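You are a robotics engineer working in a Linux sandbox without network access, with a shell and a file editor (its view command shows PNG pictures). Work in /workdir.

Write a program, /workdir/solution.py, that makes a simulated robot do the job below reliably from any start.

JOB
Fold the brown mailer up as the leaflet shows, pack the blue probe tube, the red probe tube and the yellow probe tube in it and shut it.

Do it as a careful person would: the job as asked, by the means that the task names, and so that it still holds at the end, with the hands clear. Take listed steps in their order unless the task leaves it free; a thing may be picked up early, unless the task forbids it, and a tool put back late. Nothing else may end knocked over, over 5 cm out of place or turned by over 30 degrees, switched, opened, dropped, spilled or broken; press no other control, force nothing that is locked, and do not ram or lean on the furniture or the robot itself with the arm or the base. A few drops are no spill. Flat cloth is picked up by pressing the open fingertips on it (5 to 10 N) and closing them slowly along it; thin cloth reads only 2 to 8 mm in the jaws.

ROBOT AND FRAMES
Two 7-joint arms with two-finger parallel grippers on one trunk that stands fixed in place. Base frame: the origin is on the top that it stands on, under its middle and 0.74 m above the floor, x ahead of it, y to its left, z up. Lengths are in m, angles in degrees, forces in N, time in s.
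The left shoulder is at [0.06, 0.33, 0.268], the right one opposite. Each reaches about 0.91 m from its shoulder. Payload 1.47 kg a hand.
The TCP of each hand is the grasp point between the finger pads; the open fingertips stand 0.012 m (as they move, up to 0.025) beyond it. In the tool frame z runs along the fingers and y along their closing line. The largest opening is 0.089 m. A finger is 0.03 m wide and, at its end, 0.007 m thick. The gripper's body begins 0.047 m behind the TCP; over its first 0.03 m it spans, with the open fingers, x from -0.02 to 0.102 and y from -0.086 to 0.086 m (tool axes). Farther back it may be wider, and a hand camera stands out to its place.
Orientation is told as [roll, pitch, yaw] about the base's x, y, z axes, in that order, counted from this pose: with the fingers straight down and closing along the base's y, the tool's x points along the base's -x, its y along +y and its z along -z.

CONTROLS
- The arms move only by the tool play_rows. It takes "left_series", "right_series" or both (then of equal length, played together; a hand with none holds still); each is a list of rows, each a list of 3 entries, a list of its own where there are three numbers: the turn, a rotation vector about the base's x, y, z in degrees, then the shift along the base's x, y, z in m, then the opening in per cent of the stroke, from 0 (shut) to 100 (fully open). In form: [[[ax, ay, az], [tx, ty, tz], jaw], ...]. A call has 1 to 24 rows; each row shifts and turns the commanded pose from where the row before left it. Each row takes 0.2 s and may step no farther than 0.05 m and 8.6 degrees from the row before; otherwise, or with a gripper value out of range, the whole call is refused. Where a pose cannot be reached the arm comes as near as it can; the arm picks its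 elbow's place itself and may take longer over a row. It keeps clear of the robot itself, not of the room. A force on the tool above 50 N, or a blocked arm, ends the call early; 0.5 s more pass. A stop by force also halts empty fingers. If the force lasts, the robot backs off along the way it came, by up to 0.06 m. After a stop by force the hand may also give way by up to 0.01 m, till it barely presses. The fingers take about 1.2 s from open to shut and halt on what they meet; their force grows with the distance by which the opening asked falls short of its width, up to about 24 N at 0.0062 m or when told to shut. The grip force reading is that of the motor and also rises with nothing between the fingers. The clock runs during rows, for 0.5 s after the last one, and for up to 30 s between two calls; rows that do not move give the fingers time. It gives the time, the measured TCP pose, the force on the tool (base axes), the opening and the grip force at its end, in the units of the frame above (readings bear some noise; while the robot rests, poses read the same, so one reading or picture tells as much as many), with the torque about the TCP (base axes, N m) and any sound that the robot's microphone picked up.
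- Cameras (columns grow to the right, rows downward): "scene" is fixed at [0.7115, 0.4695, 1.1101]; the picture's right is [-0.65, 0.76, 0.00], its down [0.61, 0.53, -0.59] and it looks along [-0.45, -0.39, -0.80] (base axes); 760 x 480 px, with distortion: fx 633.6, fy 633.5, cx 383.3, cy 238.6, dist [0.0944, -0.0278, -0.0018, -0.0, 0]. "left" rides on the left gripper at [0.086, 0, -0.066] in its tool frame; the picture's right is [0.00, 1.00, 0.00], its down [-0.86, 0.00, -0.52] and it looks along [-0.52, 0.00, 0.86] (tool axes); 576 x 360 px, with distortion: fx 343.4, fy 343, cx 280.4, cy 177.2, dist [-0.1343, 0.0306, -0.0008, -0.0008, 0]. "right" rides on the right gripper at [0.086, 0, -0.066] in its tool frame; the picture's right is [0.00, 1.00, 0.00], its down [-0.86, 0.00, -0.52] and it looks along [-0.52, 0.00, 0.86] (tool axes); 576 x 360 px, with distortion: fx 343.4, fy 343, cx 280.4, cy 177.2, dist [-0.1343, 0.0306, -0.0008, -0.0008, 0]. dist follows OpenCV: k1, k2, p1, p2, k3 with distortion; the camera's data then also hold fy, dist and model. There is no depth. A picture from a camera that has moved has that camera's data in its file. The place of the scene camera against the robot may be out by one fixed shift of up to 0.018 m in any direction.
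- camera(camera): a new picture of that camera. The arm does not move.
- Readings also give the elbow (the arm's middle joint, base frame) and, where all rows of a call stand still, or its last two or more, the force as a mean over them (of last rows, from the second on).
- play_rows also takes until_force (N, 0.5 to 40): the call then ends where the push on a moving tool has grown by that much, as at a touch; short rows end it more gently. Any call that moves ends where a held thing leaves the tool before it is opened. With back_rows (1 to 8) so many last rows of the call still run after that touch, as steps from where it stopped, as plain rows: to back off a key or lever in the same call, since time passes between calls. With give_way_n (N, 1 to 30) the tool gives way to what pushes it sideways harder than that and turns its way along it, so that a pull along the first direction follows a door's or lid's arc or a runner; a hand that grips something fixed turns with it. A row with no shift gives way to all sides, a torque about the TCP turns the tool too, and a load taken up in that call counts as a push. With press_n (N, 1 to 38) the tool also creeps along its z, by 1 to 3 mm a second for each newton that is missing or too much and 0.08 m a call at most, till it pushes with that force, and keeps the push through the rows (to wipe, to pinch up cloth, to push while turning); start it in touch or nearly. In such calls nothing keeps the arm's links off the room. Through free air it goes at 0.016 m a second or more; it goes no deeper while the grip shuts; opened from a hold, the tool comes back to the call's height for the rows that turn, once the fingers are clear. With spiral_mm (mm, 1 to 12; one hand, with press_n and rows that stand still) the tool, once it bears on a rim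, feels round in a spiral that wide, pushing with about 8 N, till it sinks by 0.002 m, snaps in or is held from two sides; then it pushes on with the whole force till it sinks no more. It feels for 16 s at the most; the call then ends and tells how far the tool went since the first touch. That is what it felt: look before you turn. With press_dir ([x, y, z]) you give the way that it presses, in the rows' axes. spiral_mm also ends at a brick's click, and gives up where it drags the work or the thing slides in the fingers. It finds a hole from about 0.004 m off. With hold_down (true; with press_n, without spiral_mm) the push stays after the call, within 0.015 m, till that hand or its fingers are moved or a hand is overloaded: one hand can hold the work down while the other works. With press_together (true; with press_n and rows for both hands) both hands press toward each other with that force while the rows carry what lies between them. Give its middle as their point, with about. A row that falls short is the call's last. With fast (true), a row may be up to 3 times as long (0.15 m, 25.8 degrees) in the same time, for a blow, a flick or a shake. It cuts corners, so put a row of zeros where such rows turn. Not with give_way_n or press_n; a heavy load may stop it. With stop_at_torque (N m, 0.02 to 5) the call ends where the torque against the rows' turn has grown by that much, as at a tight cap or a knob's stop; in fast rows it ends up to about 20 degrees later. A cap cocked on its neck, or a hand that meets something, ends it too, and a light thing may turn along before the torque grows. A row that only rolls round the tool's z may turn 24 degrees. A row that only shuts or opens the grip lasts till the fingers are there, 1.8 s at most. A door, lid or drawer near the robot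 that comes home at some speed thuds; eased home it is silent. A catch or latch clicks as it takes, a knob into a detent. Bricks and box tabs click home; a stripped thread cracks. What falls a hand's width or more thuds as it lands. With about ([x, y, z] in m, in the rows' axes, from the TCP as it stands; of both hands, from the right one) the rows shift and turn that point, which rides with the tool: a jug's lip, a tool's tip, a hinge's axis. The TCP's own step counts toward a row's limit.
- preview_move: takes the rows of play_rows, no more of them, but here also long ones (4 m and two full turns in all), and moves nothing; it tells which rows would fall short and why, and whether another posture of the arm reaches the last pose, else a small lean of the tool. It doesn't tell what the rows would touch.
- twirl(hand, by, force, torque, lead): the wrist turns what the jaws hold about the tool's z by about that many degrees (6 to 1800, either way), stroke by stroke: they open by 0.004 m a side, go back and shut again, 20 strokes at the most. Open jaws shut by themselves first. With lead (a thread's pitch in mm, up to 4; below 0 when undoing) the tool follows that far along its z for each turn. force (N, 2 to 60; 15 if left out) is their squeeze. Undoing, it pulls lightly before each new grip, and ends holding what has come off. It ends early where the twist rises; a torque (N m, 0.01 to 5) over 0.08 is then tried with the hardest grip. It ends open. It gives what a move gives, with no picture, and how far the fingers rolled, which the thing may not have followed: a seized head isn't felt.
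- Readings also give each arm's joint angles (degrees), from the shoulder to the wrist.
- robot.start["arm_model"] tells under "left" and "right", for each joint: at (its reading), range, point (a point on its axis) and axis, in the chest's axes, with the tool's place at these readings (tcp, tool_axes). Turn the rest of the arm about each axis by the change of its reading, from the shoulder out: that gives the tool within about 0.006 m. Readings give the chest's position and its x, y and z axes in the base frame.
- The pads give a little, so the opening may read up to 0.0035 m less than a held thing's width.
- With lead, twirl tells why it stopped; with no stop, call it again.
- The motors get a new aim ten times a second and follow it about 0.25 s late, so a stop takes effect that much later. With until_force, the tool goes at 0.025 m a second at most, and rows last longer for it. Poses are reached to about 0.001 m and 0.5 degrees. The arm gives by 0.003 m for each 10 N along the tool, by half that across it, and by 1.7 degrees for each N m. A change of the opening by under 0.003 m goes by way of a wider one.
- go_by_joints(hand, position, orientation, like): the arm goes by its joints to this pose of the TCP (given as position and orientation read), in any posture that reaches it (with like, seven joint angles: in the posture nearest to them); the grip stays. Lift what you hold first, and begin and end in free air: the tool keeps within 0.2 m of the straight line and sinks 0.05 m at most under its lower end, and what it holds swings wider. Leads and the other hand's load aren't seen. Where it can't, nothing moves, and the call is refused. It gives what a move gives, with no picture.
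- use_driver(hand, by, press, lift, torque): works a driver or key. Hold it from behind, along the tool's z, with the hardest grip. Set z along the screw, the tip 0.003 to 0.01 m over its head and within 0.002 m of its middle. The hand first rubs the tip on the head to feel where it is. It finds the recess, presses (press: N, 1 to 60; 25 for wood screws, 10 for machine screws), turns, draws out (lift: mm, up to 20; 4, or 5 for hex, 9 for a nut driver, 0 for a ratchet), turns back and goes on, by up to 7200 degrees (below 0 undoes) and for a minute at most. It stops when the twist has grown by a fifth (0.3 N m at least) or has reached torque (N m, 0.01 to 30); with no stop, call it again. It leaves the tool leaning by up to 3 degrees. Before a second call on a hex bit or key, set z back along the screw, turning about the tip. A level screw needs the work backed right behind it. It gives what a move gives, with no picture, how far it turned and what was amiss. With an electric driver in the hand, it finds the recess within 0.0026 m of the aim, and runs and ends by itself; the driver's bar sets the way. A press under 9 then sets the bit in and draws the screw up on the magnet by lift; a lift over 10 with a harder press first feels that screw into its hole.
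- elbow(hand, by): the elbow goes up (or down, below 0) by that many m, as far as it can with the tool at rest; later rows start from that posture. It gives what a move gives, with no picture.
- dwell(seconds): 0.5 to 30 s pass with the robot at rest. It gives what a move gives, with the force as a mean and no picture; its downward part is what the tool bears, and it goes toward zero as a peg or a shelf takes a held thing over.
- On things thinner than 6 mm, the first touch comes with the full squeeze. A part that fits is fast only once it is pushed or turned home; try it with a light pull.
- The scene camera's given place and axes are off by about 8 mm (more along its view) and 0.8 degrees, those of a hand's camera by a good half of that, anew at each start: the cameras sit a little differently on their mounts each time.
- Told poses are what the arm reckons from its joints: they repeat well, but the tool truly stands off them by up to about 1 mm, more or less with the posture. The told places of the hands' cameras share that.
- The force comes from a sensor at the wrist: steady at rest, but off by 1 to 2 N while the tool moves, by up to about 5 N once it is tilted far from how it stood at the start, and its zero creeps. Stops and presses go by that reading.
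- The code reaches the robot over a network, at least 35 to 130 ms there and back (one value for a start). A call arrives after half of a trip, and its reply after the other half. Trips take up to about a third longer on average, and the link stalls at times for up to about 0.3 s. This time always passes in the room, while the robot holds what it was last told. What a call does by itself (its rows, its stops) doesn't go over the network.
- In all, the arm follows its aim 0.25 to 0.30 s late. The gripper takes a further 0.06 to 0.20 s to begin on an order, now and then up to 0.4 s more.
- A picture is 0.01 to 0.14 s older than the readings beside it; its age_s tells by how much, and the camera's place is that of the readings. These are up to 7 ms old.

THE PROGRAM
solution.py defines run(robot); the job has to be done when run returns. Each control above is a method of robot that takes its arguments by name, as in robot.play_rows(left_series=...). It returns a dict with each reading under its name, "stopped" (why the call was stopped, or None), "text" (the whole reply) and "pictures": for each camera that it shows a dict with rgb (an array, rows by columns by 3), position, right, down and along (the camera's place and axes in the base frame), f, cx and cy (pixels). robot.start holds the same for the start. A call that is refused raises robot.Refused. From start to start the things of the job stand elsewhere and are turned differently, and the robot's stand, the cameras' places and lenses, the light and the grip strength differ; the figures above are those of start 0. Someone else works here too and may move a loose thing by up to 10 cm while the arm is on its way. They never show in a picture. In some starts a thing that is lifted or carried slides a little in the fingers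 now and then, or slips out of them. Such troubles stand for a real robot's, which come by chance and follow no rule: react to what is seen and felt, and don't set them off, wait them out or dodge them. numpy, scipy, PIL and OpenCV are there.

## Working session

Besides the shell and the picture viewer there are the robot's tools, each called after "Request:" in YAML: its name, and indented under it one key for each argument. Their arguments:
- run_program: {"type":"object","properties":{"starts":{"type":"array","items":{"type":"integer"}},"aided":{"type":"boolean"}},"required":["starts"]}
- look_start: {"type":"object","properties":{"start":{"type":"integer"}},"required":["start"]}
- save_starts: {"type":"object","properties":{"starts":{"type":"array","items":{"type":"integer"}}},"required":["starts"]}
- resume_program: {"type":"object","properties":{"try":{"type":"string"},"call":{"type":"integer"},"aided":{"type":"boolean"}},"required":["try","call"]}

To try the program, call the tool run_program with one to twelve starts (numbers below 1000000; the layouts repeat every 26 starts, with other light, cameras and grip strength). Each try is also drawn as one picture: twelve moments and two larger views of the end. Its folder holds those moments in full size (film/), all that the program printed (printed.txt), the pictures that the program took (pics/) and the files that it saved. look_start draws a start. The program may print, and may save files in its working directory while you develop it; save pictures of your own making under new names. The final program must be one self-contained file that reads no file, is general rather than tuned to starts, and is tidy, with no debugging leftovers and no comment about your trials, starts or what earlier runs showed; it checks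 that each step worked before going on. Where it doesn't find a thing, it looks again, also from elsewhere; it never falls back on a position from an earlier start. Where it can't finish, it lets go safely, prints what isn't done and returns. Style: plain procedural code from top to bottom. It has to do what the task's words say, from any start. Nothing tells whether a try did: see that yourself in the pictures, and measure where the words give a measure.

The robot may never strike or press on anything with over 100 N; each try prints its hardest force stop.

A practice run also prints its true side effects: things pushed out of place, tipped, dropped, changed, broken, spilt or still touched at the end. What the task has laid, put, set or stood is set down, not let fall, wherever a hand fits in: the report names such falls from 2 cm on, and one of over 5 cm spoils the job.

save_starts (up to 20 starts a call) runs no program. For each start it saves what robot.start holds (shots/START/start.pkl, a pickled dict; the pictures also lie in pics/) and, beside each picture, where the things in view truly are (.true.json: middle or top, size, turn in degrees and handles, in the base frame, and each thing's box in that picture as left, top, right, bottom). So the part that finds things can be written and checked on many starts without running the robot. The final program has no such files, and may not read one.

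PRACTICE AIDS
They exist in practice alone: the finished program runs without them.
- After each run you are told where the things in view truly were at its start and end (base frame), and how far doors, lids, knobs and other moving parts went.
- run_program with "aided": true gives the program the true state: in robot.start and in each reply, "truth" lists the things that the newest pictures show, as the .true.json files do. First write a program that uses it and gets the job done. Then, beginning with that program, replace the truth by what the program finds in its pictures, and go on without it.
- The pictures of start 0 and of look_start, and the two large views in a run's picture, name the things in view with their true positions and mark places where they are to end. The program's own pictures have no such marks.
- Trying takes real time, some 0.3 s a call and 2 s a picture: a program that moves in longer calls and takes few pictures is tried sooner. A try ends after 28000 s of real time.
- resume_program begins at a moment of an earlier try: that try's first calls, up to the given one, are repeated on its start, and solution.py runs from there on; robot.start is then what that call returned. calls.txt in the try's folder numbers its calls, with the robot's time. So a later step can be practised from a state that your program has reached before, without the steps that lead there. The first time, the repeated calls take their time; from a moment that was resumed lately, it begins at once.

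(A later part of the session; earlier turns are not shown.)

View /workdir/runs/061_start119/film.png

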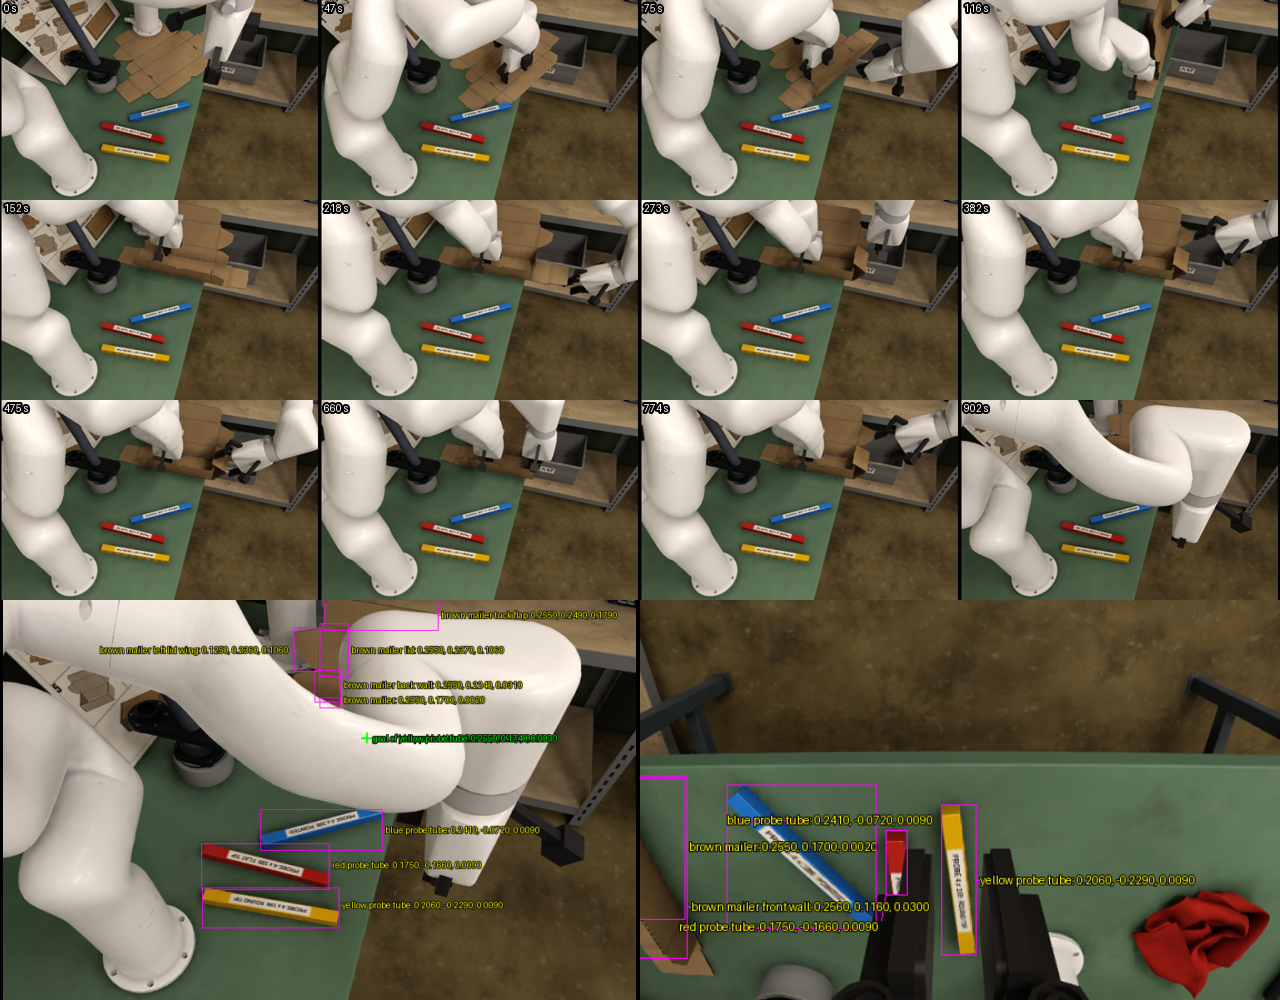

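```bash
cd /workdir; cat src/d_steps.py | sed -n 1,420p
```

```text
# ---------------------------------------------------------------- holding and turning the mailer

def reach_in(goal, height):
    """Bring the right hand to the mailer at height, or over the top of the lid if it comes from behind that."""
    behind = (pose_of("right")[0] - at(-25, 0, 0)) @ along_box(1, 0, 0) < 0
    travel("right", goal, OVER_LID if behind and state["folds"]["back"] > 20 else height)


def hold_down(spot, axes, opening=0.0, force=22.0, x=0.0):
    """Press the mailer on the bench with the right fingertips at spot, and see where it then lies."""
    pose = fingertips(at(*spot), axes, opening, x)
    walls_up = state["folds"]["front"] > 20
    reach_in(moved(pose, UP * max(12, 68 * walls_up - spot[2])), 110 if walls_up else 60)
    touch_down("right", pose)
    press("right", force, stay=True)
    planned = at(*spot)
    look_at_mailer()
    if np.linalg.norm(at(*spot) - planned) > 14:
        raise Trouble("the mailer moved before it was held")


def check_pinch():
    if not 1.5 < opening_of("right") < 6:
        raise Trouble("the front wall is not between the right fingers")


def pinch_front_wall(v):
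    """Take the upright front wall between the right fingers."""
    go_to_rest("left")
    u = 49 + 36 / np.tan(np.radians(state["folds"]["front"]))
    pose = (at((49 + u) / 2, v, 46), tool(UP, (0, 1, 0)), 36.0)
    reach_in(moved(pose, UP * 42), 105)
    if move("right", [pose], step=5, until_force=4):
        raise Trouble("the right hand met something above the front wall")
    set_opening("right", 0)
    check_pinch()


def carry(places, **options):
    """Slide the mailer through places with the right hand, which keeps its place on it."""
    position, axes, opening = pose_of("right")
    origin, frame = box_frame()
    position, axes = frame.T @ (position - origin), frame.T @ axes
    way = [(origin + frame @ position, frame @ axes, opening) for origin, frame in map(box_frame, places)]
    move("right", way, step=22, **options)
    state["place"] = np.array(places[-1], float)


def turn_mailer(wish, yaw, v=0.0, also=None):
    """Bring the mailer to yaw, as near to wish as there is room; also names folds to leave room for."""
    v = min((v, -55, 55, -85, 85), key=lambda v: max(0, 175 - np.linalg.norm(at(49, v, 0)[:2] - ARM_BASE["left"])))
    places = plan_turn(wish, yaw, v, {**state["folds"], **(also or {})})
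    error = state["place"] - places[-1]
    if np.hypot(*error[:2]) > 20 or abs(error[2]) > 8:
        pinch_front_wall(v)
        for first in range(0, len(places), 7):
            if first % 14 == 0 and 0 < first < len(places) - 3:
                raise_elbow("right")
            carry(places[first:first + 7])
            check_pinch()
        pose = moved(pose_of("right"), opening=36)
        move("right", [pose] * 3 + [moved(pose, UP * 65)])


# ---------------------------------------------------------------- front and back wall

def wall_pose(wall, reach, v, axes, angle, steep):
    """The closed left fingers behind the front (1) or back (-1) wall, reach from its hinge."""
    (c, s), (ce, se) = cs(angle), cs(max(angle, steep))
    point = at(wall * (49 + reach * c + 1.5 * s - 11 * ce), v, 1.5 + reach * s - 1.5 * c - 11 * se)
    return fingertips(point, axes, x=-16)


def crease_wall(name, pose_at, leave_at, peak, rows):
    """Push a wall over from below, again if need be, until it stays nearly upright."""
    for _ in range(3):
        angle = state["folds"][name]
        if angle > 76:
            return
        first = pose_at(max(-4, angle - 30))
        out = moved(first, unit(-first[1][:, 2] * (1, 1, 0)) * 30)
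        travel("left", moved(out, UP * 50), 0)
        move("left", [out, first] + [pose_at(a) for a in np.linspace(max(0, angle - 25), peak, rows)])
        wait(4 if name == "front" else 7)
        move("left", leave_at(peak))
        state["folds"][name] = max(angle, 0.54 * peak)
        look_at_mailer()
    if state["folds"][name] < 70:
        raise Trouble(f"the {name} wall does not stay up")


def fold_front_wall():
    """Draw the blank to the bench's edge, so that a finger gets under its front wall, and crease that."""
    if state["folds"]["front"] > 76:
        return
    # The hands work on the mailer's right part where it lies far to the left, to keep the arms apart.
    # The left fingers keep to one side of the thumb notch in the wall's middle.
    v = np.clip(160 - state["place"][1], -100, 65)
    v = min(v, -26) if v < 12 else max(v, 26)

    def finger_gap():
        return min(at(96, v + half, 0)[0] for half in (-18, 18)) - state["bench front"]

    go_to_rest("left")
    for _ in range(6):
        if finger_gap() > 8:
            break
        # The pressing fingers take the blank along until its front wall overhangs the bench.
        pose = fingertips(at(-10, max(v - 35, -70), 3), tool(UP, (-1, 0, 0)), STROKE)
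        travel("right", moved(pose, UP * 15), 70)
        touch_down("right", pose)
        press("right", 8, rows=3)
        carry([state["place"] + (min(1.5 * (15 - finger_gap()), 130), 0, 0)], press_n=8, press_dir=[0, 0, -1])
        lift("right", 35)
        look_at_mailer()
    else:
        raise Trouble("the blank cannot be drawn to the bench's edge")
    watch(["front"])
    hold_down((-30, v - 35, 3), tool(UP, (-1, 0, 0)), STROKE)

    def pose_at(angle):
        return wall_pose(1, 58.5, v, tool(lean(0, 42), (1, 0, 0)), angle, 48)

    def leave_at(peak):
        return [pose_at(a) for a in np.linspace(peak - 10, 60, 6)] + [moved(pose_at(60), UP * 30, back=60)]

    crease_wall("front", pose_at, leave_at, 156, 20)


def fold_back_wall():
    """The lid and its tuck flap overhang the bench and serve as the lever."""
    if state["folds"]["back"] > 76:
        return
    turn_mailer((265, 150), -90, also={"back": 143})
    watch(["back"])
    hold_down((20, 174, 3), tool(lean(90, 25), (0, 1, 0)), 31, x=16)

    def pose_at(angle, reach=None):
        reach = reach or (np.interp(angle, [95, 125], [207, 58]) if state["folds"]["back"] < 30 else 58)
        return wall_pose(-1, reach, 20, tool(lean(180, 38), (-1, 0, 0)), angle, 52)

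    def leave_at(peak):
        way = [pose_at(a, 58) for a in np.linspace(peak - 12, 100, 4)]
        return way + [(at(-200, 20, 100), *way[-1][1:]), (at(-230, 20, 240), *way[-1][1:])]

    crease_wall("back", pose_at, leave_at, 152, 30)


# ---------------------------------------------------------------- ears, side walls and wings

# The places at which one or the other end of the mailer overhangs the bench toward the left hand.
END_TO_FRONT = {1: ((255, 150), 0), -1: ((235, 125), 205)}
PACKING_PLACE = ((250, 140), 0)
# The folds of a side's outer wall, top and inner wall, from locked over sprung open to flat.
SIDE_SHAPES = ((89.5, 84, 95.5), (48, 43, 60), (33, 46, 66), (25, 4, 4), (0, 0, 0))
# The corners of the closed fingers, in tool axes from their ends.
FINGER_CORNERS = np.array([(x, y * half, -z) for x in (-16, 16) for y in (-1, 1)
                           for half, z in ((7, 0), (13, 10), (13, 24))])


def side_tool(side, azimuth, tilt):
    """The left hand leaning out over one end of the mailer, its camera toward the front."""
    return tool(lean(side * azimuth, tilt), lean(side * (azimuth - 90), 90))


def flap_pose(name, u, reach, angle, axes):
    """The closed left fingers on the outer face of an ear or wing; u is a place on its flat hinge."""
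    parent, (_, hinge_v), (side, _), _ = PANELS[name]
    turn, shift = panel_frames(state["folds"])[parent]
    flat, inward = along_box(0, side, 0), along_box(*turn[:, 2])
    c, s = cs(angle)
    outer = flat * s - inward * c
    stand_off = CARD / 2 - (FINGER_CORNERS @ axes.T @ outer).min()
    hinge = at(*(turn @ (u, hinge_v, CARD / 2) + shift))
    return fingertips(hinge + (flat * c + inward * s) * reach + outer * stand_off, axes)


def ear_pose(name, angle):
    wall = 1 if name[0] == "front ear" else -1
    azimuth = 90 + wall * np.interp(angle, [0, 90, 160], [-5, 0, 12 if wall > 0 else 25])
    axes = side_tool(name[1], azimuth, np.interp(angle, [0, 90, 160], [58, 50, 40]))
    u = wall * np.interp(angle, [60, 100, 160], [73, 71, 60])
    return flap_pose(name, u, np.interp(angle, [0, 90], [30, 36]), angle, axes)


def wing_pose(name, angle):
    axes = side_tool(name[1], np.interp(angle, [0, 90, 160], [95, 85, 55]), np.interp(angle, [90, 160], [50, 45]))
    return flap_pose(name, -165, 40, angle, axes)


def crease_flap(name, pose_at, peak):
    """Sweep an ear or wing round to peak and keep it there for a while."""
    start = max(-17, state["folds"][name] - 25)
    first = pose_at(name, start)
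    outside = moved(first, back=55)
    sweep = [pose_at(name, a) for a in np.linspace(start + 5, peak, 14)]
    move("left", [moved(outside, UP * 45), outside, first] + sweep)
    wait(3)
    move("left", [pose_at(name, a) for a in np.linspace(peak, 80, 5)] + [moved(pose_at(name, 80), UP * 30, back=50)])
    state["folds"][name] = max(state["folds"][name], 88)


def beside(side):
    """Bring the left hand from above to one end of the mailer."""
    travel("left", fingertips(at(0, side * 230, 130), side_tool(side, 90, 45)), 0)


def push_wall_upright(side, wall):
    """Push the front (1) or back (-1) wall in again, from one end of the mailer."""
    axes = side_tool(side, 90 - wall * 32, 55)

    def pose_at(angle):
        c, s = cs(angle)
        outer = along_box(wall * s, 0, -c)
        corners = FINGER_CORNERS[FINGER_CORNERS[:, 2] == 0] @ axes.T
        point = at(wall * (49 + 38 * c), side * 100, 1.5 + 38 * s) + 1.5 * outer
        return fingertips(point - corners[np.argmin(corners @ outer)], axes)

    outside = moved(pose_at(50), along_box(0, side * 70, 20))
    move("left", [outside, pose_at(50), pose_at(75), pose_at(94)], step=15)
    wait(1.5)
    move("left", [pose_at(50), outside])
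    name = "front" if wall > 0 else "back"
    state["folds"][name] = max(state["folds"][name], 83)


def hold_floor(side, v=52):
    """Hold the floor, v from its middle toward the far end from side."""
    back = lean(0, 10) if side > 0 else lean(90, 8)
    hold_down((12, -side * v, 3), tool(back, (1, 0, 0)), force=20)


def fold_ears(side):
    """Fold in the two ears at one end, with both walls upright."""
    ears = [("back ear", side), ("front ear", side)]
    peak = 148 if state["locked"] else 158
    watch(ears)
    for _ in range(4):
        short = [name for name in ears if state["folds"][name] < 70]
        leaning = [wall for wall, name in ((1, "front"), (-1, "back")) if state["folds"][name] < 79]
        if not short and not leaning:
            return
        beside(side)
        for name in short:
            crease_flap(name, ear_pose, peak)
        if not short:
            for wall in leaning:
                push_wall_upright(side, wall)
        look_at_mailer()
        peak = min(peak + 8, 172)
    if min(state["folds"][name] for name in ears) < 60 or min(state["folds"]["front"], state["folds"]["back"]) < 72:
        raise Trouble("the ears do not stay folded in")


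def roll_pose(side, v, z, tilt, opening):
    """The left hand across the side wall, the end of its inner finger's pad at (v, z)."""
    axes = tool(spin((0, 1, 0), 2) @ lean(side * 90, tilt), (1, 0, 0))
    outward = axes[:, 1] * np.sign(axes[:, 1] @ along_box(0, side, 0))
    return fingertips(at(12, side * v, z) + outward * opening / 2, axes, opening)


def way_over_flat_wall():
    """The inner finger raises the outer wall from below and rolls the inner wall over the ears."""
    way = [(230, 60, 30, 45), (265, 20, 30, 45), (262, -30, 35, 45)]
    for angle in np.linspace(-16, 80, 11):
        (c, s), reach = cs(angle), np.interp(angle, [-16, 20, 80], [120, 114, 98])
        way.append((119 + reach * c, 1.5 + reach * s, np.interp(angle, [30, 80], [47, 32]), 45))
    for angle in np.linspace(90, 180, 7):
        c, s = cs(angle)
        way.append((119 + 36 * c + 7 * s, 62 + 36 * s, np.interp(angle, [90, 150, 180], [30, 12, 8]), 45))
    return way


def way_over_sprung_wall():
    """The outer finger raises a wall that has sprung open, while the inner one passes over it."""
    outer_finger = [(215, 60, 50, 88), (205, 30, 50, 88), (195, 14, 50, 88), (170, 14, 50, 88), (150, 24, 48, 88),
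                    (135, 36, 45, 85), (123, 45, 40, 80), (123, 47, 22, 58), (124, 46, 8, 43)]
    return [(v - opening * cs(tilt)[0], z + opening * cs(tilt)[1], tilt, opening)
            for v, z, tilt, opening in outer_finger]


def roll_side(side):
    """Roll the side wall over the ears and close the fingers on both of its layers."""
    way = way_over_sprung_wall() if state["folds"]["inner wall", side] > 30 else way_over_flat_wall()
    way += [(86, 48, 4, 40), (90, 36, 2, 33), (95, 27, 0, 26), (100, 23, 0, 21), (104, 23, 0, 16), (108, 25, 0, 12)]
    way = [roll_pose(side, *step) for step in way]
    travel("left", moved(way[0], UP * 50), 0)
    move("left", way[:4])
    move("left", way[4:], step=10)
    for rise in (0, 3, 6):
        move("left", [moved(roll_pose(side, 110.5, 27 + rise, 0, 10), opening=0)])
        thickness = opening_of("left")
        if thickness < 11:
            break
    # Sliding down with a light squeeze draws the inner wall's tab into the mouth of its slot.
    set_opening("left", thickness - 1.8)
    move("left", [moved(pose_of("left"), UP * -13)], step=2, until_force=28)
    set_opening("left", 27)
    lift("left", 115)


def lock_side(side, force):
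    """Press on the wall's top, which drives the inner wall's tab into its slot."""
    pose = fingertips(at(8, side * 113, 64), tool(lean(0, 10), (1, 0, 0)))
    if pose_of("left")[0][2] > 150:
        travel("left", moved(pose, along_box(0, side * 70, 70)), 0)
    move("left", [moved(pose, UP * 28)] * 4 + [moved(pose, UP * 9)])
    move("left", [moved(pose, UP * -7)], step=4, until_force=2)
    press("left", force, rows=8)
    move("left", [moved(pose, UP * 28), moved(pose, along_box(0, side * 70, 70))])


def fold_side(side):
    """Close one end: ears in, side wall over them, and its tab home in the floor."""
    def is_closed():
        return state["folds"]["outer wall", side] > 78 and state["folds"]["inner wall", side] > 82

    turn_mailer(*END_TO_FRONT[side])
    hold_floor(side)
    if state["folds"]["outer wall", side] < 12:
        fold_ears(side)
    watch(shapes=[{(part, side): fold for part, fold in zip(SIDE_WALL, shape)} for shape in SIDE_SHAPES])
    for force in (31, 31, 38, 38):
        if not is_closed():
            roll_side(side)
        lock_side(side, force)
        look_at_mailer()
        if is_closed() and state["clicks"] > state["locked"]:
            break
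    if not is_closed():
        raise Trouble("the side wall does not stay locked")
    state["locked"] += 1
    state["folds"].update({("front ear", side): 90, ("back ear", side): 90, **state["shapes"][0]})


def fold_wing(side):
    """Fold one wing of the lid in, so that it will pass inside the side wall."""
    name, peak = ("wing", side), 178 if side > 0 else 172
    if side > 0:
        turn_mailer(*PACKING_PLACE, v=-30)
        hold_floor(side, 35)
    elif pose_of("right")[0][2] > 100:
        turn_mailer(*END_TO_FRONT[side])
        hold_floor(side)
    watch([name])
    for _ in range(3):
        if state["folds"][name] > 82:
            break
        beside(side)
        crease_flap(name, wing_pose, peak)
        look_at_mailer()
        peak = min(peak + 8, 186)
    if not 76 < state["folds"][name] < 108:
        raise Trouble("a wing of the lid does not stay folded in")


# ---------------------------------------------------------------- packing

def grip_pose(tube, along=0.0, tilt=0.0, opening=28.0):
    """The right fingers on either side of a tube's upper half, along from its middle."""
    axis = lean(tube[2], 90)
    point = np.array([*tube[:2], 10]) + axis * along
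    return moved(fingertips(point, tool_axes(lean(tube[2], tilt), axis), TUBE_WIDTH), opening=opening)


def holds_tube():
    return state["right opening"] < TUBE_WIDTH - 3.5 < opening_of("right")


def grip_tube(pose, above=18.0):
    travel("right", moved(pose, UP * above), 0)
    if move("right", [pose], step=5, until_force=4):
        raise Trouble("the right hand came down on something beside the tube")
    set_opening("right", 12)
    if not holds_tube() or opening_of("right") > TUBE_WIDTH + 2.5:
        raise Trouble("no tube is between the right fingers")


def in_easy_reach(tube):
    """Whether the right hand can take a tube by its middle, clear of the robot and the mailer."""
    return (np.linalg.norm(tube[:2] - ARM_BASE["right"]) > 215 and np.linalg.norm(tube[:2]) > 145
            and tube[0] > 90 and tube[1] < state["place"][1] - 130)


def draw_tube_out(colour):
    """Draw a tube by its front end to a free spot where it can be taken by its middle."""
    tube = state["tubes"][colour]
    others = [t for name, t in state["tubes"].items() if name != colour]
    x = min(210, state["bench front"] - 112)

    def room(y):
        points = np.linspace((x - 102, y), (x + 102, y), 12)
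        return min([distance_to_tube(points, other).min() for other in others] + [40]) - 0.05 * abs(y + 70)

    goal = np.array([x, max(np.arange(-120, -10, 10.0), key=room), 0])
    grip_tube(grip_pose(tube, 90, 25))
    held = grip_pose(goal, 90, 25, opening=12)
    move("right", [moved(pose_of("right"), UP * 2), moved(held, UP * 2), held], step=12)
    set_opening("right", 28)
    lift("right", 80)
    state["tubes"][colour] = goal


def over_floor(u, v, z, opening=12.0):
    """The right fingers as they hold a tube lengthwise in the mailer, their ends at (u, v, z)."""
    return moved(fingertips(at(u, v, z), tool(UP, (0, 1, 0)), TUBE_WIDTH), opening=opening)


def lay_tube_in(tube):
    """Carry the gripped tube over the front wall and set it down; one that will not go in is taken back."""
    way = [over_floor(110, 0, 85), over_floor(60, 0, 88), over_floor(15, 0, 85)]
    lift("right", 60)
    move("right", way, step=20)
    if not holds_tube():
        raise Trouble("the tube slipped out of the right hand")
    if move("right", [over_floor(15, 0, 22)], step=5, until_force=3):
        back = grip_pose(tube, opening=12)
        move("right", way[::-1] + [moved(back, UP * 50), moved(back, UP * 12)], step=20)
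        move("right", [moved(back, UP * -2)], step=4, until_force=1.5)
```

```bash
cd /workdir; cut -c1-150 runs/061_start119/calls.txt | sed -n 1,175p; ls runs/061_start119/pics | grep png | head -120 | tr '\n' ' '; cat b.sh y.sh fin.sh
```

```text
1 3.9 s go_by_joints
2 7.8 s go_by_joints
3 11.0 s play_rows
4 11.1 s camera
5 14.3 s play_rows
6 14.4 s camera
7 16.1 s play_rows
8 16.2 s camera
9 17.5 s go_by_joints
10 18.7 s play_rows
11 18.8 s camera
12 21.0 s play_rows
13 21.1 s camera
14 24.4 s play_rows
15 24.5 s camera
16 26.1 s play_rows
17 26.2 s camera
18 28.1 s play_rows
19 28.2 s camera
20 31.1 s go_by_joints
21 40.6 s play_rows
22 41.5 s elbow
23 42.5 s play_rows
24 44.1 s play_rows
25 45.4 s play_rows
26 47.2 s play_rows
27 49.0 s play_rows
28 50.7 s play_rows
29 50.8 s camera
30 52.6 s play_rows
31 52.8 s camera
32 55.3 s play_rows
33 56.9 s play_rows
34 58.6 s play_rows
35 59.9 s play_rows
36 60.0 s camera
37 62.7 s play_rows
38 68.1 s play_rows
39 72.7 s dwell
40 75.1 s play_rows
41 77.3 s play_rows
42 77.4 s camera
43 79.4 s go_by_joints
44 82.8 s play_rows
45 84.8 s play_rows
46 86.5 s play_rows
47 88.5 s play_rows
48 90.5 s play_rows
49 91.4 s elbow
50 93.6 s play_rows
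51 95.4 s play_rows
52 97.6 s play_rows
53 99.7 s play_rows
54 103.4 s play_rows
55 105.5 s play_rows
56 107.2 s play_rows
57 107.3 s camera
58 110.3 s play_rows
59 115.7 s play_rows
60 118.2 s play_rows
61 125.8 s dwell
62 129.2 s play_rows
63 131.4 s play_rows
64 131.5 s camera
65 133.7 s go_by_joints
66 135.9 s play_rows
67 137.9 s play_rows
68 139.4 s play_rows
69 141.4 s play_rows
70 143.4 s play_rows
71 144.3 s elbow
72 146.2 s play_rows
73 148.4 s play_rows
74 151.8 s play_rows
75 155.4 s play_rows
76 157.0 s play_rows
77 158.8 s play_rows
78 158.9 s camera
79 162.9 s play_rows
80 167.9 s play_rows
81 171.6 s dwell
82 173.8 s play_rows
83 179.0 s play_rows
84 182.6 s dwell
85 184.8 s play_rows
86 188.4 s play_rows
87 188.5 s camera
88 192.7 s play_rows
89 196.9 s play_rows
90 199.0 s dwell
91 200.4 s play_rows
92 205.4 s play_rows
93 207.5 s dwell
94 209.0 s play_rows
95 212.0 s play_rows
96 212.1 s camera
97 215.9 s play_rows
98 218.3 s play_rows
99 223.8 s play_rows
100 227.6 s play_rows
101 228.9 s play_rows
102 230.7 s play_rows
103 232.7 s play_rows
104 234.4 s play_rows
105 235.6 s play_rows
106 237.2 s play_rows
107 238.6 s play_rows
108 240.8 s play_rows
109 242.2 s play_rows
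110 245.5 s play_rows
111 245.6 s camera
112 251.1 s play_rows
113 253.0 s play_rows
114 258.2 s play_rows
115 259.1 s play_rows
116 260.4 s play_rows
117 261.8 s play_rows
118 263.8 s play_rows
119 265.5 s play_rows
120 266.7 s play_rows
121 268.3 s play_rows
122 269.7 s play_rows
123 271.9 s play_rows
124 273.4 s play_rows
125 276.6 s play_rows
126 276.7 s camera
127 282.2 s play_rows
128 284.0 s play_rows
129 288.0 s play_rows
130 290.6 s play_rows
131 292.0 s play_rows
132 294.4 s go_by_joints
133 296.7 s play_rows
134 298.8 s play_rows
135 302.4 s go_by_joints
136 304.0 s play_rows
137 304.1 s camera
138 309.5 s play_rows
139 313.1 s play_rows
140 314.8 s play_rows
141 316.0 s play_rows
142 316.1 s camera
143 321.6 s play_rows
144 323.4 s play_rows
145 328.4 s play_rows
146 329.7 s play_rows
147 331.9 s play_rows
148 333.9 s play_rows
149 336.4 s play_rows
150 337.6 s play_rows
151 339.2 s play_rows
152 340.6 s play_rows
153 342.8 s play_rows
154 344.2 s play_rows
155 347.4 s play_rows
156 347.5 s camera
157 352.7 s play_rows
158 354.5 s play_rows
159 359.0 s play_rows
160 360.3 s play_rows
161 361.7 s play_rows
162 363.7 s play_rows
163 365.8 s play_rows
164 367.0 s play_rows
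165 368.6 s play_rows
166 370.0 s play_rows
167 372.2 s play_rows
168 373.6 s play_rows
169 376.8 s play_rows
170 376.9 s camera
171 382.1 s play_rows
172 383.9 s play_rows
173 388.4 s play_rows
174 389.8 s play_rows
175 391.2 s play_rows
000_left.png 000_right.png 000_scene.png 005_left.png 008_left.png 010_left.png 013_right.png 016_right.png 018_right.png 021_right.png 023_right.png 035_left.png 038_left.png 044_left.png 052_left.png 072_left.png 081_left.png 098_left.png 110_left.png 121_left.png 139_left.png 156_left.png 169_left.png 174_left.png 190_left.png 205_left.png 221_left.png 236_left.png 238_left.png 246_left.png 251_left.png 266_left.png 282_left.png 298_left.png 313_left.png 321_left.png 326_left.png 341_left.png 356_left.png 371_left.png 386_left.png 393_left.png 398_left.png 400_left.png 415_left.png 430_left.png 444_left.png 459_left.png #!/bin/bash
# b.sh [last step] [run dir] [resume step]: development build
cd /workdir; cat ${PARTS:-src/a_motion.py src/b_model.py src/c_vision.py src/d_steps.py src/z_log.py} > solution.py
echo "LAST = ${1:-99}" >> solution.py
if [ -n "$2" ]; then python3 -c "
import pickle,glob
f=glob.glob('runs/$2/**/step$3.pkl',recursive=True)[0]; b=open(f,'rb').read()
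open('solution.py','a').write('RESUME = %r\n'%b); print('resume at call',pickle.loads(b)['call'])"; else echo "RESUME = None" >> solution.py; fi
python3 -m py_compile solution.py
#!/bin/bash
# y.sh experiment run look
cd /workdir; cat src/a_motion.py src/b_model.py src/c_vision.py src/d_steps.py src/z_log.py dev/ylib.py dev/$1.py > solution.py
python3 -c "
import pickle
d=pickle.load(open('runs/$2/look%03d.pkl'%$3,'rb')); d.pop('pics'); print('camera call',d.get('call'))
open('solution.py','a').write('\nPRIOR = %r\n'%pickle.dumps(d))"
python3 -m py_compile solution.py
#!/bin/bash
cd /workdir; cat src/a_motion.py src/b_model.py src/c_vision.py src/d_steps.py > solution.py; python3 -m py_compile solution.py
```

```bash
cd /workdir; cat src/d_steps.py | sed -n 420,700p; cat dev/util.py; cat src/z_log.py
```

```text
        move("right", [moved(back, UP * -2)], step=4, until_force=1.5)
        raise Trouble("the tube met something on its way into the mailer")
    move("right", [over_floor(15, 0, 11)], step=4, until_force=1.5)
    set_opening("right", 23)
    lift("right", 110)


def centre_tube(u, v):
    """Shift a tube in the mailer along its length, so that the lid's wings can pass its ends."""
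    grip_tube(over_floor(u, 0, 13, 24), 72)
    move("right", [over_floor(u, -v, 13.5)], step=3, until_force=6)
    set_opening("right", 23)
    lift("right", 110)


def shove_tubes_back():
    """With one finger inside the front wall and one outside, push the tubes toward the back wall."""
    axes, opening = tool(UP, (0, 1, 0)), 66.0

    def finger_at(u, z):
        return fingertips(at(u + 7 + opening / 2, 0, z), axes, opening)

    move("right", [finger_at(16, 85), finger_at(31, 78)])
    if move("right", [finger_at(31, 13)], step=5, until_force=4) and pose_of("right")[0][2] > finger_at(31, 18)[0][2]:
        raise Trouble("the right hand met something in the mailer")
    move("right", [finger_at(-4.5, 13), finger_at(10, 13), finger_at(20, 90)], step=10)


def fetch_tube(colour):
    if not in_easy_reach(state["tubes"][colour]):
        look_at_tube(colour, lambda tube: moved(grip_pose(tube, 80, 18, 60), UP * 100))
        draw_tube_out(colour)
    look_at_tube(colour, lambda tube: moved(grip_pose(tube, 45, 0, 60), UP * 105))
    if in_easy_reach(state["tubes"][colour]):
        grip_tube(grip_pose(state["tubes"][colour]))
        lay_tube_in(state["tubes"][colour])


def packing_place():
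    """The mailer's place for packing, with room for the fingers between its front wall and the tubes."""
    (x, y), yaw = PACKING_PLACE
    nearest = max((tube[1] + abs(cs(tube[2])[1]) * TUBE_LENGTH / 2 for tube in state["tubes"].values()), default=0)
    return (x, np.clip(nearest + 100, y, y + 70)), yaw


def pack_tubes():
    """Lay the tubes in behind the front wall, one at a time, and push each back to make room for the next."""
    for _ in range(14):
        turn_mailer(*packing_place())
        go_to_rest("left")
        inside = look_into_mailer()
        state["tubes"] = {colour: tube for colour, tube in state["tubes"].items() if colour not in inside}
        outside = [colour for colour in COLOURS if colour in state["tubes"]]
        u, v = max(inside.values(), default=(-49, 0))
        if u > 8 and abs(v) > 3.5:
            centre_tube(u, v)
        elif not outside:
            return
        elif u > -8:
            shove_tubes_back()
        else:
            fetch_tube(outside[0])
    raise Trouble("the tubes do not come to lie in the mailer")


# ---------------------------------------------------------------- shutting

def slope(angle):
    """A direction (u, z) that leans from upright toward the front by angle."""
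    return np.array(cs(angle)[::-1])


def lid_point(back, lid, s, tuck=0.0, r=0.0):
    """A point (u, z) on the outer face: s along the lid, then r along its tuck flap.

    back is the back wall's fold, lid the lid's lean from upright and tuck the flap's fold.
    """
    return ((-49, 1.5) + 59 * slope(back - 90) + s * slope(lid) + r * slope(lid + tuck)
            + 1.5 * slope(lid + tuck - 90))


def lid_pose(middle, v, tilt, opening):
    return fingertips(at(middle[0], v, middle[1]), tool(lean(0, tilt), (0, 1, 0)), opening)


def finger_on(point, finger, tilt, opening):
    """The front (1) or rear (-1) left finger with its pad's end at point."""
    return lid_pose(point - finger * opening / 2 * slope(tilt + 90), -20, tilt, opening)


def corner_grip(lid, tuck, s=70, r=27):
    """The left fingers across the fold of lid and tuck flap, which keeps the flap bent in."""
    a, b = lid_point(91, lid, s), lid_point(91, lid, 95, tuck, r)
    return lid_pose((a + b) / 2, -20, np.degrees(np.arctan2(a[1] - b[1], b[0] - a[0])), np.linalg.norm(b - a))


def crease_tuck():
    """Crease the tuck flap lightly: its spring against the front wall is what keeps the lid shut."""
    hinge = (-49, 1.5) + 154 * slope(-5)

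    def astride(tilt, opening, r=20):
        return lid_pose(hinge + r * slope(tilt), 30, tilt, opening)

    turn, shift = panel_frames(state["folds"])["lid"]
    offset = (turn @ (-203, 0, 1.5) + shift)[0] - hinge[0] - 3
    first = moved(astride(30, 62), along_box(offset, 0, 0))
    travel("left", moved(first, UP * 45), 250)
    if move("left", [first], step=5, until_force=5):
        raise Trouble("the left hand came down on the tuck flap")
    move("left", [astride(30, 6)])
    move("left", [astride(tilt, 6) for tilt in np.linspace(35, 100, 12)])
    wait(4)
    move("left", [astride(tilt, 6) for tilt in np.linspace(95, 65, 5)] + [astride(65, 20), astride(65, 20, 75)])
    state["folds"]["tuck"] = 52


def swing_lid_shut():
    """Bend the tuck flap in, lead it down behind the front wall and press the lid home."""
    def on_flap(lid, tuck, tilt=14, opening=65, r=32):
        return finger_on(lid_point(86, lid, 95, tuck, r), 1, tilt, opening)

    def on_lid(lid, s, tilt, opening):
        return finger_on(lid_point(91, lid, s), -1, tilt, opening)

    first = on_flap(2, min(40, state["folds"]["tuck"] - 12))
    travel("left", moved(first, UP * 30), 250)
    move("left", [first])
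    bend = [on_flap(5, 62), on_flap(9, 80), on_flap(15, 105), on_flap(15, 116, 5, 55, 29)]
    move("left", bend + [corner_grip(20, 118)], step=10)
    for grip in ((34, 118), (48, 121), (60, 124), (68, 124, 62, 24), (73, 121, 58, 21)):
        move("left", [corner_grip(*grip)], step=6)
    move("left", [on_lid(74, 58, 20, 38), on_lid(75, 58, 5, 45), on_lid(77, 60, -5, 60)], step=10)
    move("left", [on_lid(84, 68, -5, 60), on_lid(91, 68, -5, 60)], step=4, until_force=20)
    press("left", 14, rows=8)
    wait(5)
    move("left", [moved(pose_of("left"), UP * 12)], step=3)
    state["folds"].update({"tuck": 90, "back": 90})


def lid_is_shut():
    return state["folds"]["lid"] + state["folds"]["back"] > 168


def shut_lid():
    if not lid_is_shut():
        turn_mailer((min(285, state["bench front"] - 65), 40), 90, v=-30)
        hold_down((5, -120.5, 62), tool(lean(-90, 15), (0, -1, 0)), 62, force=26, x=-11)
        watch(["tuck"])
        look_along_lid()
        for _ in range(2):
            if state["folds"]["tuck"] < 30:
                crease_tuck()
                look_along_lid()
        watch(shapes=[{"lid": lid} for lid in (91, 68, 52, 36, 18, 0)])
        swing_lid_shut()
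        lift("left", 200)
        look_at_mailer()
    if not lid_is_shut():
        raise Trouble("the lid does not stay shut")
    if pose_of("right")[0][2] < 150:
        # The side wall that was locked first only seats fully once the other walls stand square.
        lock_side(1, 31)
    go_to_rest("right")
    look_at_mailer()
    if not lid_is_shut():
        raise Trouble("the lid has sprung open again")
    go_to_rest("left")


# ---------------------------------------------------------------- the job

def let_go():
    """Set down what is held, open both hands, draw them back and take them to where they wait."""
    for hand in ("left", "right"):
        try:
            if hand == "right" and holds_tube():
                pose = pose_of(hand)
                move(hand, [moved(pose, UP * (30 - pose[0][2]))], step=5, until_force=2, may_fall_short=True)
            pose = moved(pose_of(hand), opening=min(opening_of(hand) + 14, STROKE))
            move(hand, [pose] * 3 + [moved(pose, back=50)], step=15, may_fall_short=True)
            go_to_rest(hand)
        except Trouble as trouble:
            print(f"While letting go: {trouble}.")


def carry_out(name, step, *arguments):
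    """Do a step; after trouble let go, see how the mailer lies and try again. Returns True if it got done."""
    for attempt in range(5):
        state["attempt"] = attempt
        try:
            if attempt and "place" in state:
                look_at_mailer()
            step(*arguments)
            watch()
            return True
        except Trouble as trouble:
            print(f"While {name}: {trouble}.")
            let_go()
    return False


STEPS = [("finding the mailer and the tubes", survey),
         ("folding the front wall", fold_front_wall),
         ("folding the back wall", fold_back_wall),
         ("folding the first side", fold_side, 1),
         ("folding the second side", fold_side, -1),
         ("folding the first wing", fold_wing, -1),
         ("folding the second wing", fold_wing, 1),
         ("packing the tubes", pack_tubes),
         ("shutting the lid", shut_lid)]


def run(robot):
    state.clear()
    state.update({"robot": robot, "reply": robot.start, "clicks": 0, "locked": 0, "tubes": {},
                  "mounts": {}, "folds": dict.fromkeys(PANELS, 0.0), "left opening": STROKE, "right opening": STROKE})
    watch()
    for k, step in enumerate(STEPS):
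        if not carry_out(*step):
            print("Not done:", "; ".join(left_over[0] for left_over in STEPS[k:]))
            return
    print("The mailer is folded, packed and shut.")
import numpy as np, json, cv2, pickle, glob, os
from PIL import Image, ImageDraw
def load(path):
    c=json.load(open(path.replace('.png','.json')))
    for k in ('position','right','down','along','dist'): c[k]=np.array(c[k],float)
    c['rgb']=np.array(Image.open(path).convert('RGB'))
    return c
def proj(c,P):
    d=np.asarray(P,float)-c['position']
    z=d@c['along']; x=d@c['right']/z; y=d@c['down']/z
    k1,k2,p1,p2,k3=c['dist']; r=x*x+y*y; g=1+k1*r+k2*r*r+k3*r**3
    xd=x*g+2*p1*x*y+p2*(r+2*x*x); yd=y*g+p1*(r+2*y*y)+2*p2*x*y
    return np.stack([c['f']*xd+c['cx'],c['fy']*yd+c['cy']],-1)
def ortho(c,x0,x1,y0,y1,z,res):
    xs=np.arange(x1,x0,-res); ys=np.arange(y1,y0,-res)
    X,Y=np.meshgrid(xs,ys,indexing='ij')
    uv=proj(c,np.stack([X,Y,0*X+z],-1)).astype(np.float32)
    return cv2.remap(c['rgb'],uv[...,0],uv[...,1],cv2.INTER_CUBIC)
def sheet(paths,out='/workdir/v/a.jpg',cols=3,w=640,labels=None):
    ims=[Image.open(p).convert('RGB') if isinstance(p,str) else Image.fromarray(p) for p in paths]
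    h=int(w*ims[0].height/ims[0].width); rows=(len(ims)+cols-1)//cols
    S=Image.new('RGB',(w*cols,h*rows))
    for i,a in enumerate(ims):
        a=a.resize((w,h),Image.LANCZOS)
        t=labels[i] if labels else (os.path.basename(paths[i]) if isinstance(paths[i],str) else str(i))
        ImageDraw.Draw(a).text((4,2),t,fill='yellow',font_size=16)
        S.paste(a,(w*(i%cols),h*(i//cols)))
    S.save(out,quality=88)


# ======== development logging (uses the truth, where given, only to print errors) ========
import pickle, copy, traceback
NAMES = {'front wall': 'front', 'back wall': 'back', 'lid': 'lid', 'tuck flap': 'tuck'}
for w, sd in (('right', 1), ('left', -1)):
    for n in ('front ear', 'back ear', 'outer wall', 'wall top', 'inner wall'): NAMES[f'{w} {n}'] = (n, sd)
    NAMES[f'{w} lid wing'] = ('wing', sd)
TRUE = {'folds': dict.fromkeys(PANELS, 0.0), 'tubes': {}, 'seen': set(), 'place': None}
NCALL, NLOOK, SHOWN = [0], [0], {}
def short(k): return k if isinstance(k, str) else ''.join(w[0] for w in k[0].split()) + '+-'[k[1] < 0]
def absorb(r):
    TRUE['seen'] = set()
    for t in r.get('truth', []):
        n = t['name'].replace('brown mailer', '').strip()
        if 'now' in t: TRUE['folds'][NAMES[n]] = t['now']; TRUE['seen'].add(NAMES[n])
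        elif n == '': TRUE['place'] = np.array([t['centre'][0] * 1000, t['centre'][1] * 1000, t['yaw']]); TRUE['seen'].add('place')
        elif 'tube' in n: TRUE['tubes'][n.split()[0]] = np.array([t['centre'][0] * 1000, t['centre'][1] * 1000, wrap(t['yaw'], 180), t['centre'][2] * 1000]); TRUE['seen'].add(n.split()[0])
def plain(): return copy.deepcopy({k: v for k, v in state.items() if k not in ('robot', 'reply')})
def say(*a): print('%3.0f c%d' % (state['reply']['time_s'], NCALL[0]), *a)
def ints(v): return ','.join('%.0f' % x for x in v).replace('-0,', '0,')
def take_view(hand):
    r = state['robot'].camera(camera=hand); absorb(r); NLOOK[0] += 1
    pickle.dump({'pics': [(hand, r['pictures'][hand])], 'prior': plain(), 'call': NCALL[0], 'true': TRUE, 'by': [f.name for f in traceback.extract_stack()[-5:-1]]}, open(f'look{NLOOK[0]:03d}.pkl', 'wb'))
    return make_view(hand, r['pictures'][hand])
LOG = open('log.txt', 'w', buffering=1); _print = print
def say(*a): _print('%3.0f c%d' % (state['reply']['time_s'], NCALL[0]), *a, file=LOG)
def print(*a, **k): _print(*a, **k, file=LOG); ('L_position' in str(a[0])) or _print(*a, **k)
_fit_mailer = fit_mailer
def fit_mailer(view, held=False):
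    v, sh = _fit_mailer(view, held)
    p = np.array([v[k] for k in PLACE]); out = [f'L{NLOOK[0]}', ints(p)]
    if np.abs(p - state['place']).max() > 5: out.append('moved ' + ints(p - state['place']))
    if sh < 0.75: out.append('sh%.2f' % sh)
    if 'place' in TRUE['seen']:
        e = p - TRUE['place']; e[2] = wrap(e[2])
        if np.abs(e).max() > 2: out.append('ERR ' + ints(e))
    for k in PANELS:
        bad = k in TRUE['seen'] and abs(v[k] - TRUE['folds'][k]) > 5
        if (abs(v[k] - SHOWN.get(k, 0)) > 3.5 and (k[0] not in SIDE_WALL or v['outer wall', k[1]] < 80)) or (bad and SHOWN.get((k, 't')) != round(TRUE['folds'][k] / 3)):
            out.append(f'{short(k)}={v[k]:.0f}' + (f"/{TRUE['folds'][k]:.0f}" if k in TRUE['seen'] else '')); SHOWN[k] = v[k]; SHOWN[k, 't'] = round(TRUE['folds'][k] / 3)
    if len(out) > 2: say(*out)
    return v, sh
_fit_tube = fit_tube
def fit_tube(views, colour, place, reach):
    p, sh = _fit_tube(views, colour, place, reach)
    e = p - TRUE['tubes'][colour][:3] if colour in TRUE['tubes'] else 0 * p
    if sh < 0.55 or np.abs(e).max() > 2.5 or (len(views) == 1 and np.abs(p[:2] - place[:2]).max() > 8): say(f'L{NLOOK[0]}', colour, ints(p), 'sh%.2f' % sh, 'err', ints(e))
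    return p, sh
_look_into = look_into_mailer
def look_into_mailer():
    r = _look_into(); out = []
    for c, uv in r.items():
        out.append(f'{c[0]}({ints(uv)})')
        if c in TRUE['seen'] and TRUE['place'] is not None:
            o, M = box_frame(TRUE['place']); t = ((np.r_[TRUE['tubes'][c][:2], 0] - o) @ M)[:2]
            if np.abs(t - uv).max() > 2: out[-1] += f'/({ints(t)})'
    if out: say('in', *out)
    return r
_set_opening = set_opening
def set_opening(hand, opening):
    if hand == 'left' and opening < 20: say('thick %.1f' % opening_of('left'))
    _set_opening(hand, opening)
_call = call
def call(control, **a):
    r = _call(control, **a)
    if 'heard' in r['text']: say([l for l in r['text'].split('\n') if 'heard' in l][0], a.get('press_n', ''))
    return r
_let_go = let_go
def let_go():
    import sys
    t = sys.exc_info()[1]
    if t:
        say('in', *[f.name for f in traceback.extract_tb(t.__traceback__)[1:]])
        print(*[l[:120].replace('left', 'L').replace('right', 'R') for l in state['reply']['text'].split('\n') if l.split(':')[0].split('_')[-1] in ('position',) or 'contact' in l or 'reach' in l], sep='; ')
        for c in ('scene', 'left', 'right'): state['robot'].camera(camera=c)
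        FAILS.append(1)
    _let_go()
    if len(FAILS) > MOST_FAILS: raise StopIteration
FAILS = []
class Counting:
    def __init__(s, robot): s.r = robot; s.Refused = robot.Refused
    def __getattr__(s, n):
        def f(**k):
            NCALL[0] += 1; return getattr(s.r, n)(**k)
        return f
def run(robot):
    state.clear()
    state.update({"robot": Counting(robot), "reply": robot.start, "clicks": 0, "locked": 0, "edges": [], "shapes": [{}], "tubes": {},
                  "mounts": {}, "casts": {}, "folds": dict.fromkeys(PANELS, 0.0), "left opening": STROKE, "right opening": STROKE})
    first = 0
    if RESUME:
        d = pickle.loads(RESUME); first = d['step']; state.update(d['state']); TRUE.update(d['true']); NCALL[0] = d['call']; SHOWN.update(state['folds'])
    try:
        for k, step in list(enumerate(STEPS))[first:LAST]:
            pickle.dump({'step': k, 'state': plain(), 'true': TRUE, 'call': NCALL[0]}, open(f'step{k}.pkl', 'wb'))
            if k == 1: say(ints(state['place']), 'bench', state['bench front'], state['bench left'])
            if not carry_out(*step): return print('NOT DONE', step[0])
    except StopIteration:
        return print('GIVEN UP')
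    print('done')
MOST_FAILS = 6
```

```bash
cd /workdir; python3 - <<'E'
import cv2, numpy as np
d='runs/061_start119/pics/'
names=['110_left','121_left','139_left','156_left','169_left','174_left','190_left','205_left','221_left']
ims=[cv2.imread(d+n+'.png') for n in names]
for im,n in zip(ims,names): cv2.putText(im,n,(5,20),0,0.6,(0,255,255),2)
cv2.imwrite('v/a.jpg',np.vstack([np.hstack(ims[i:i+3]) for i in (0,3,6)]))
E
```

```text
(no output)
```

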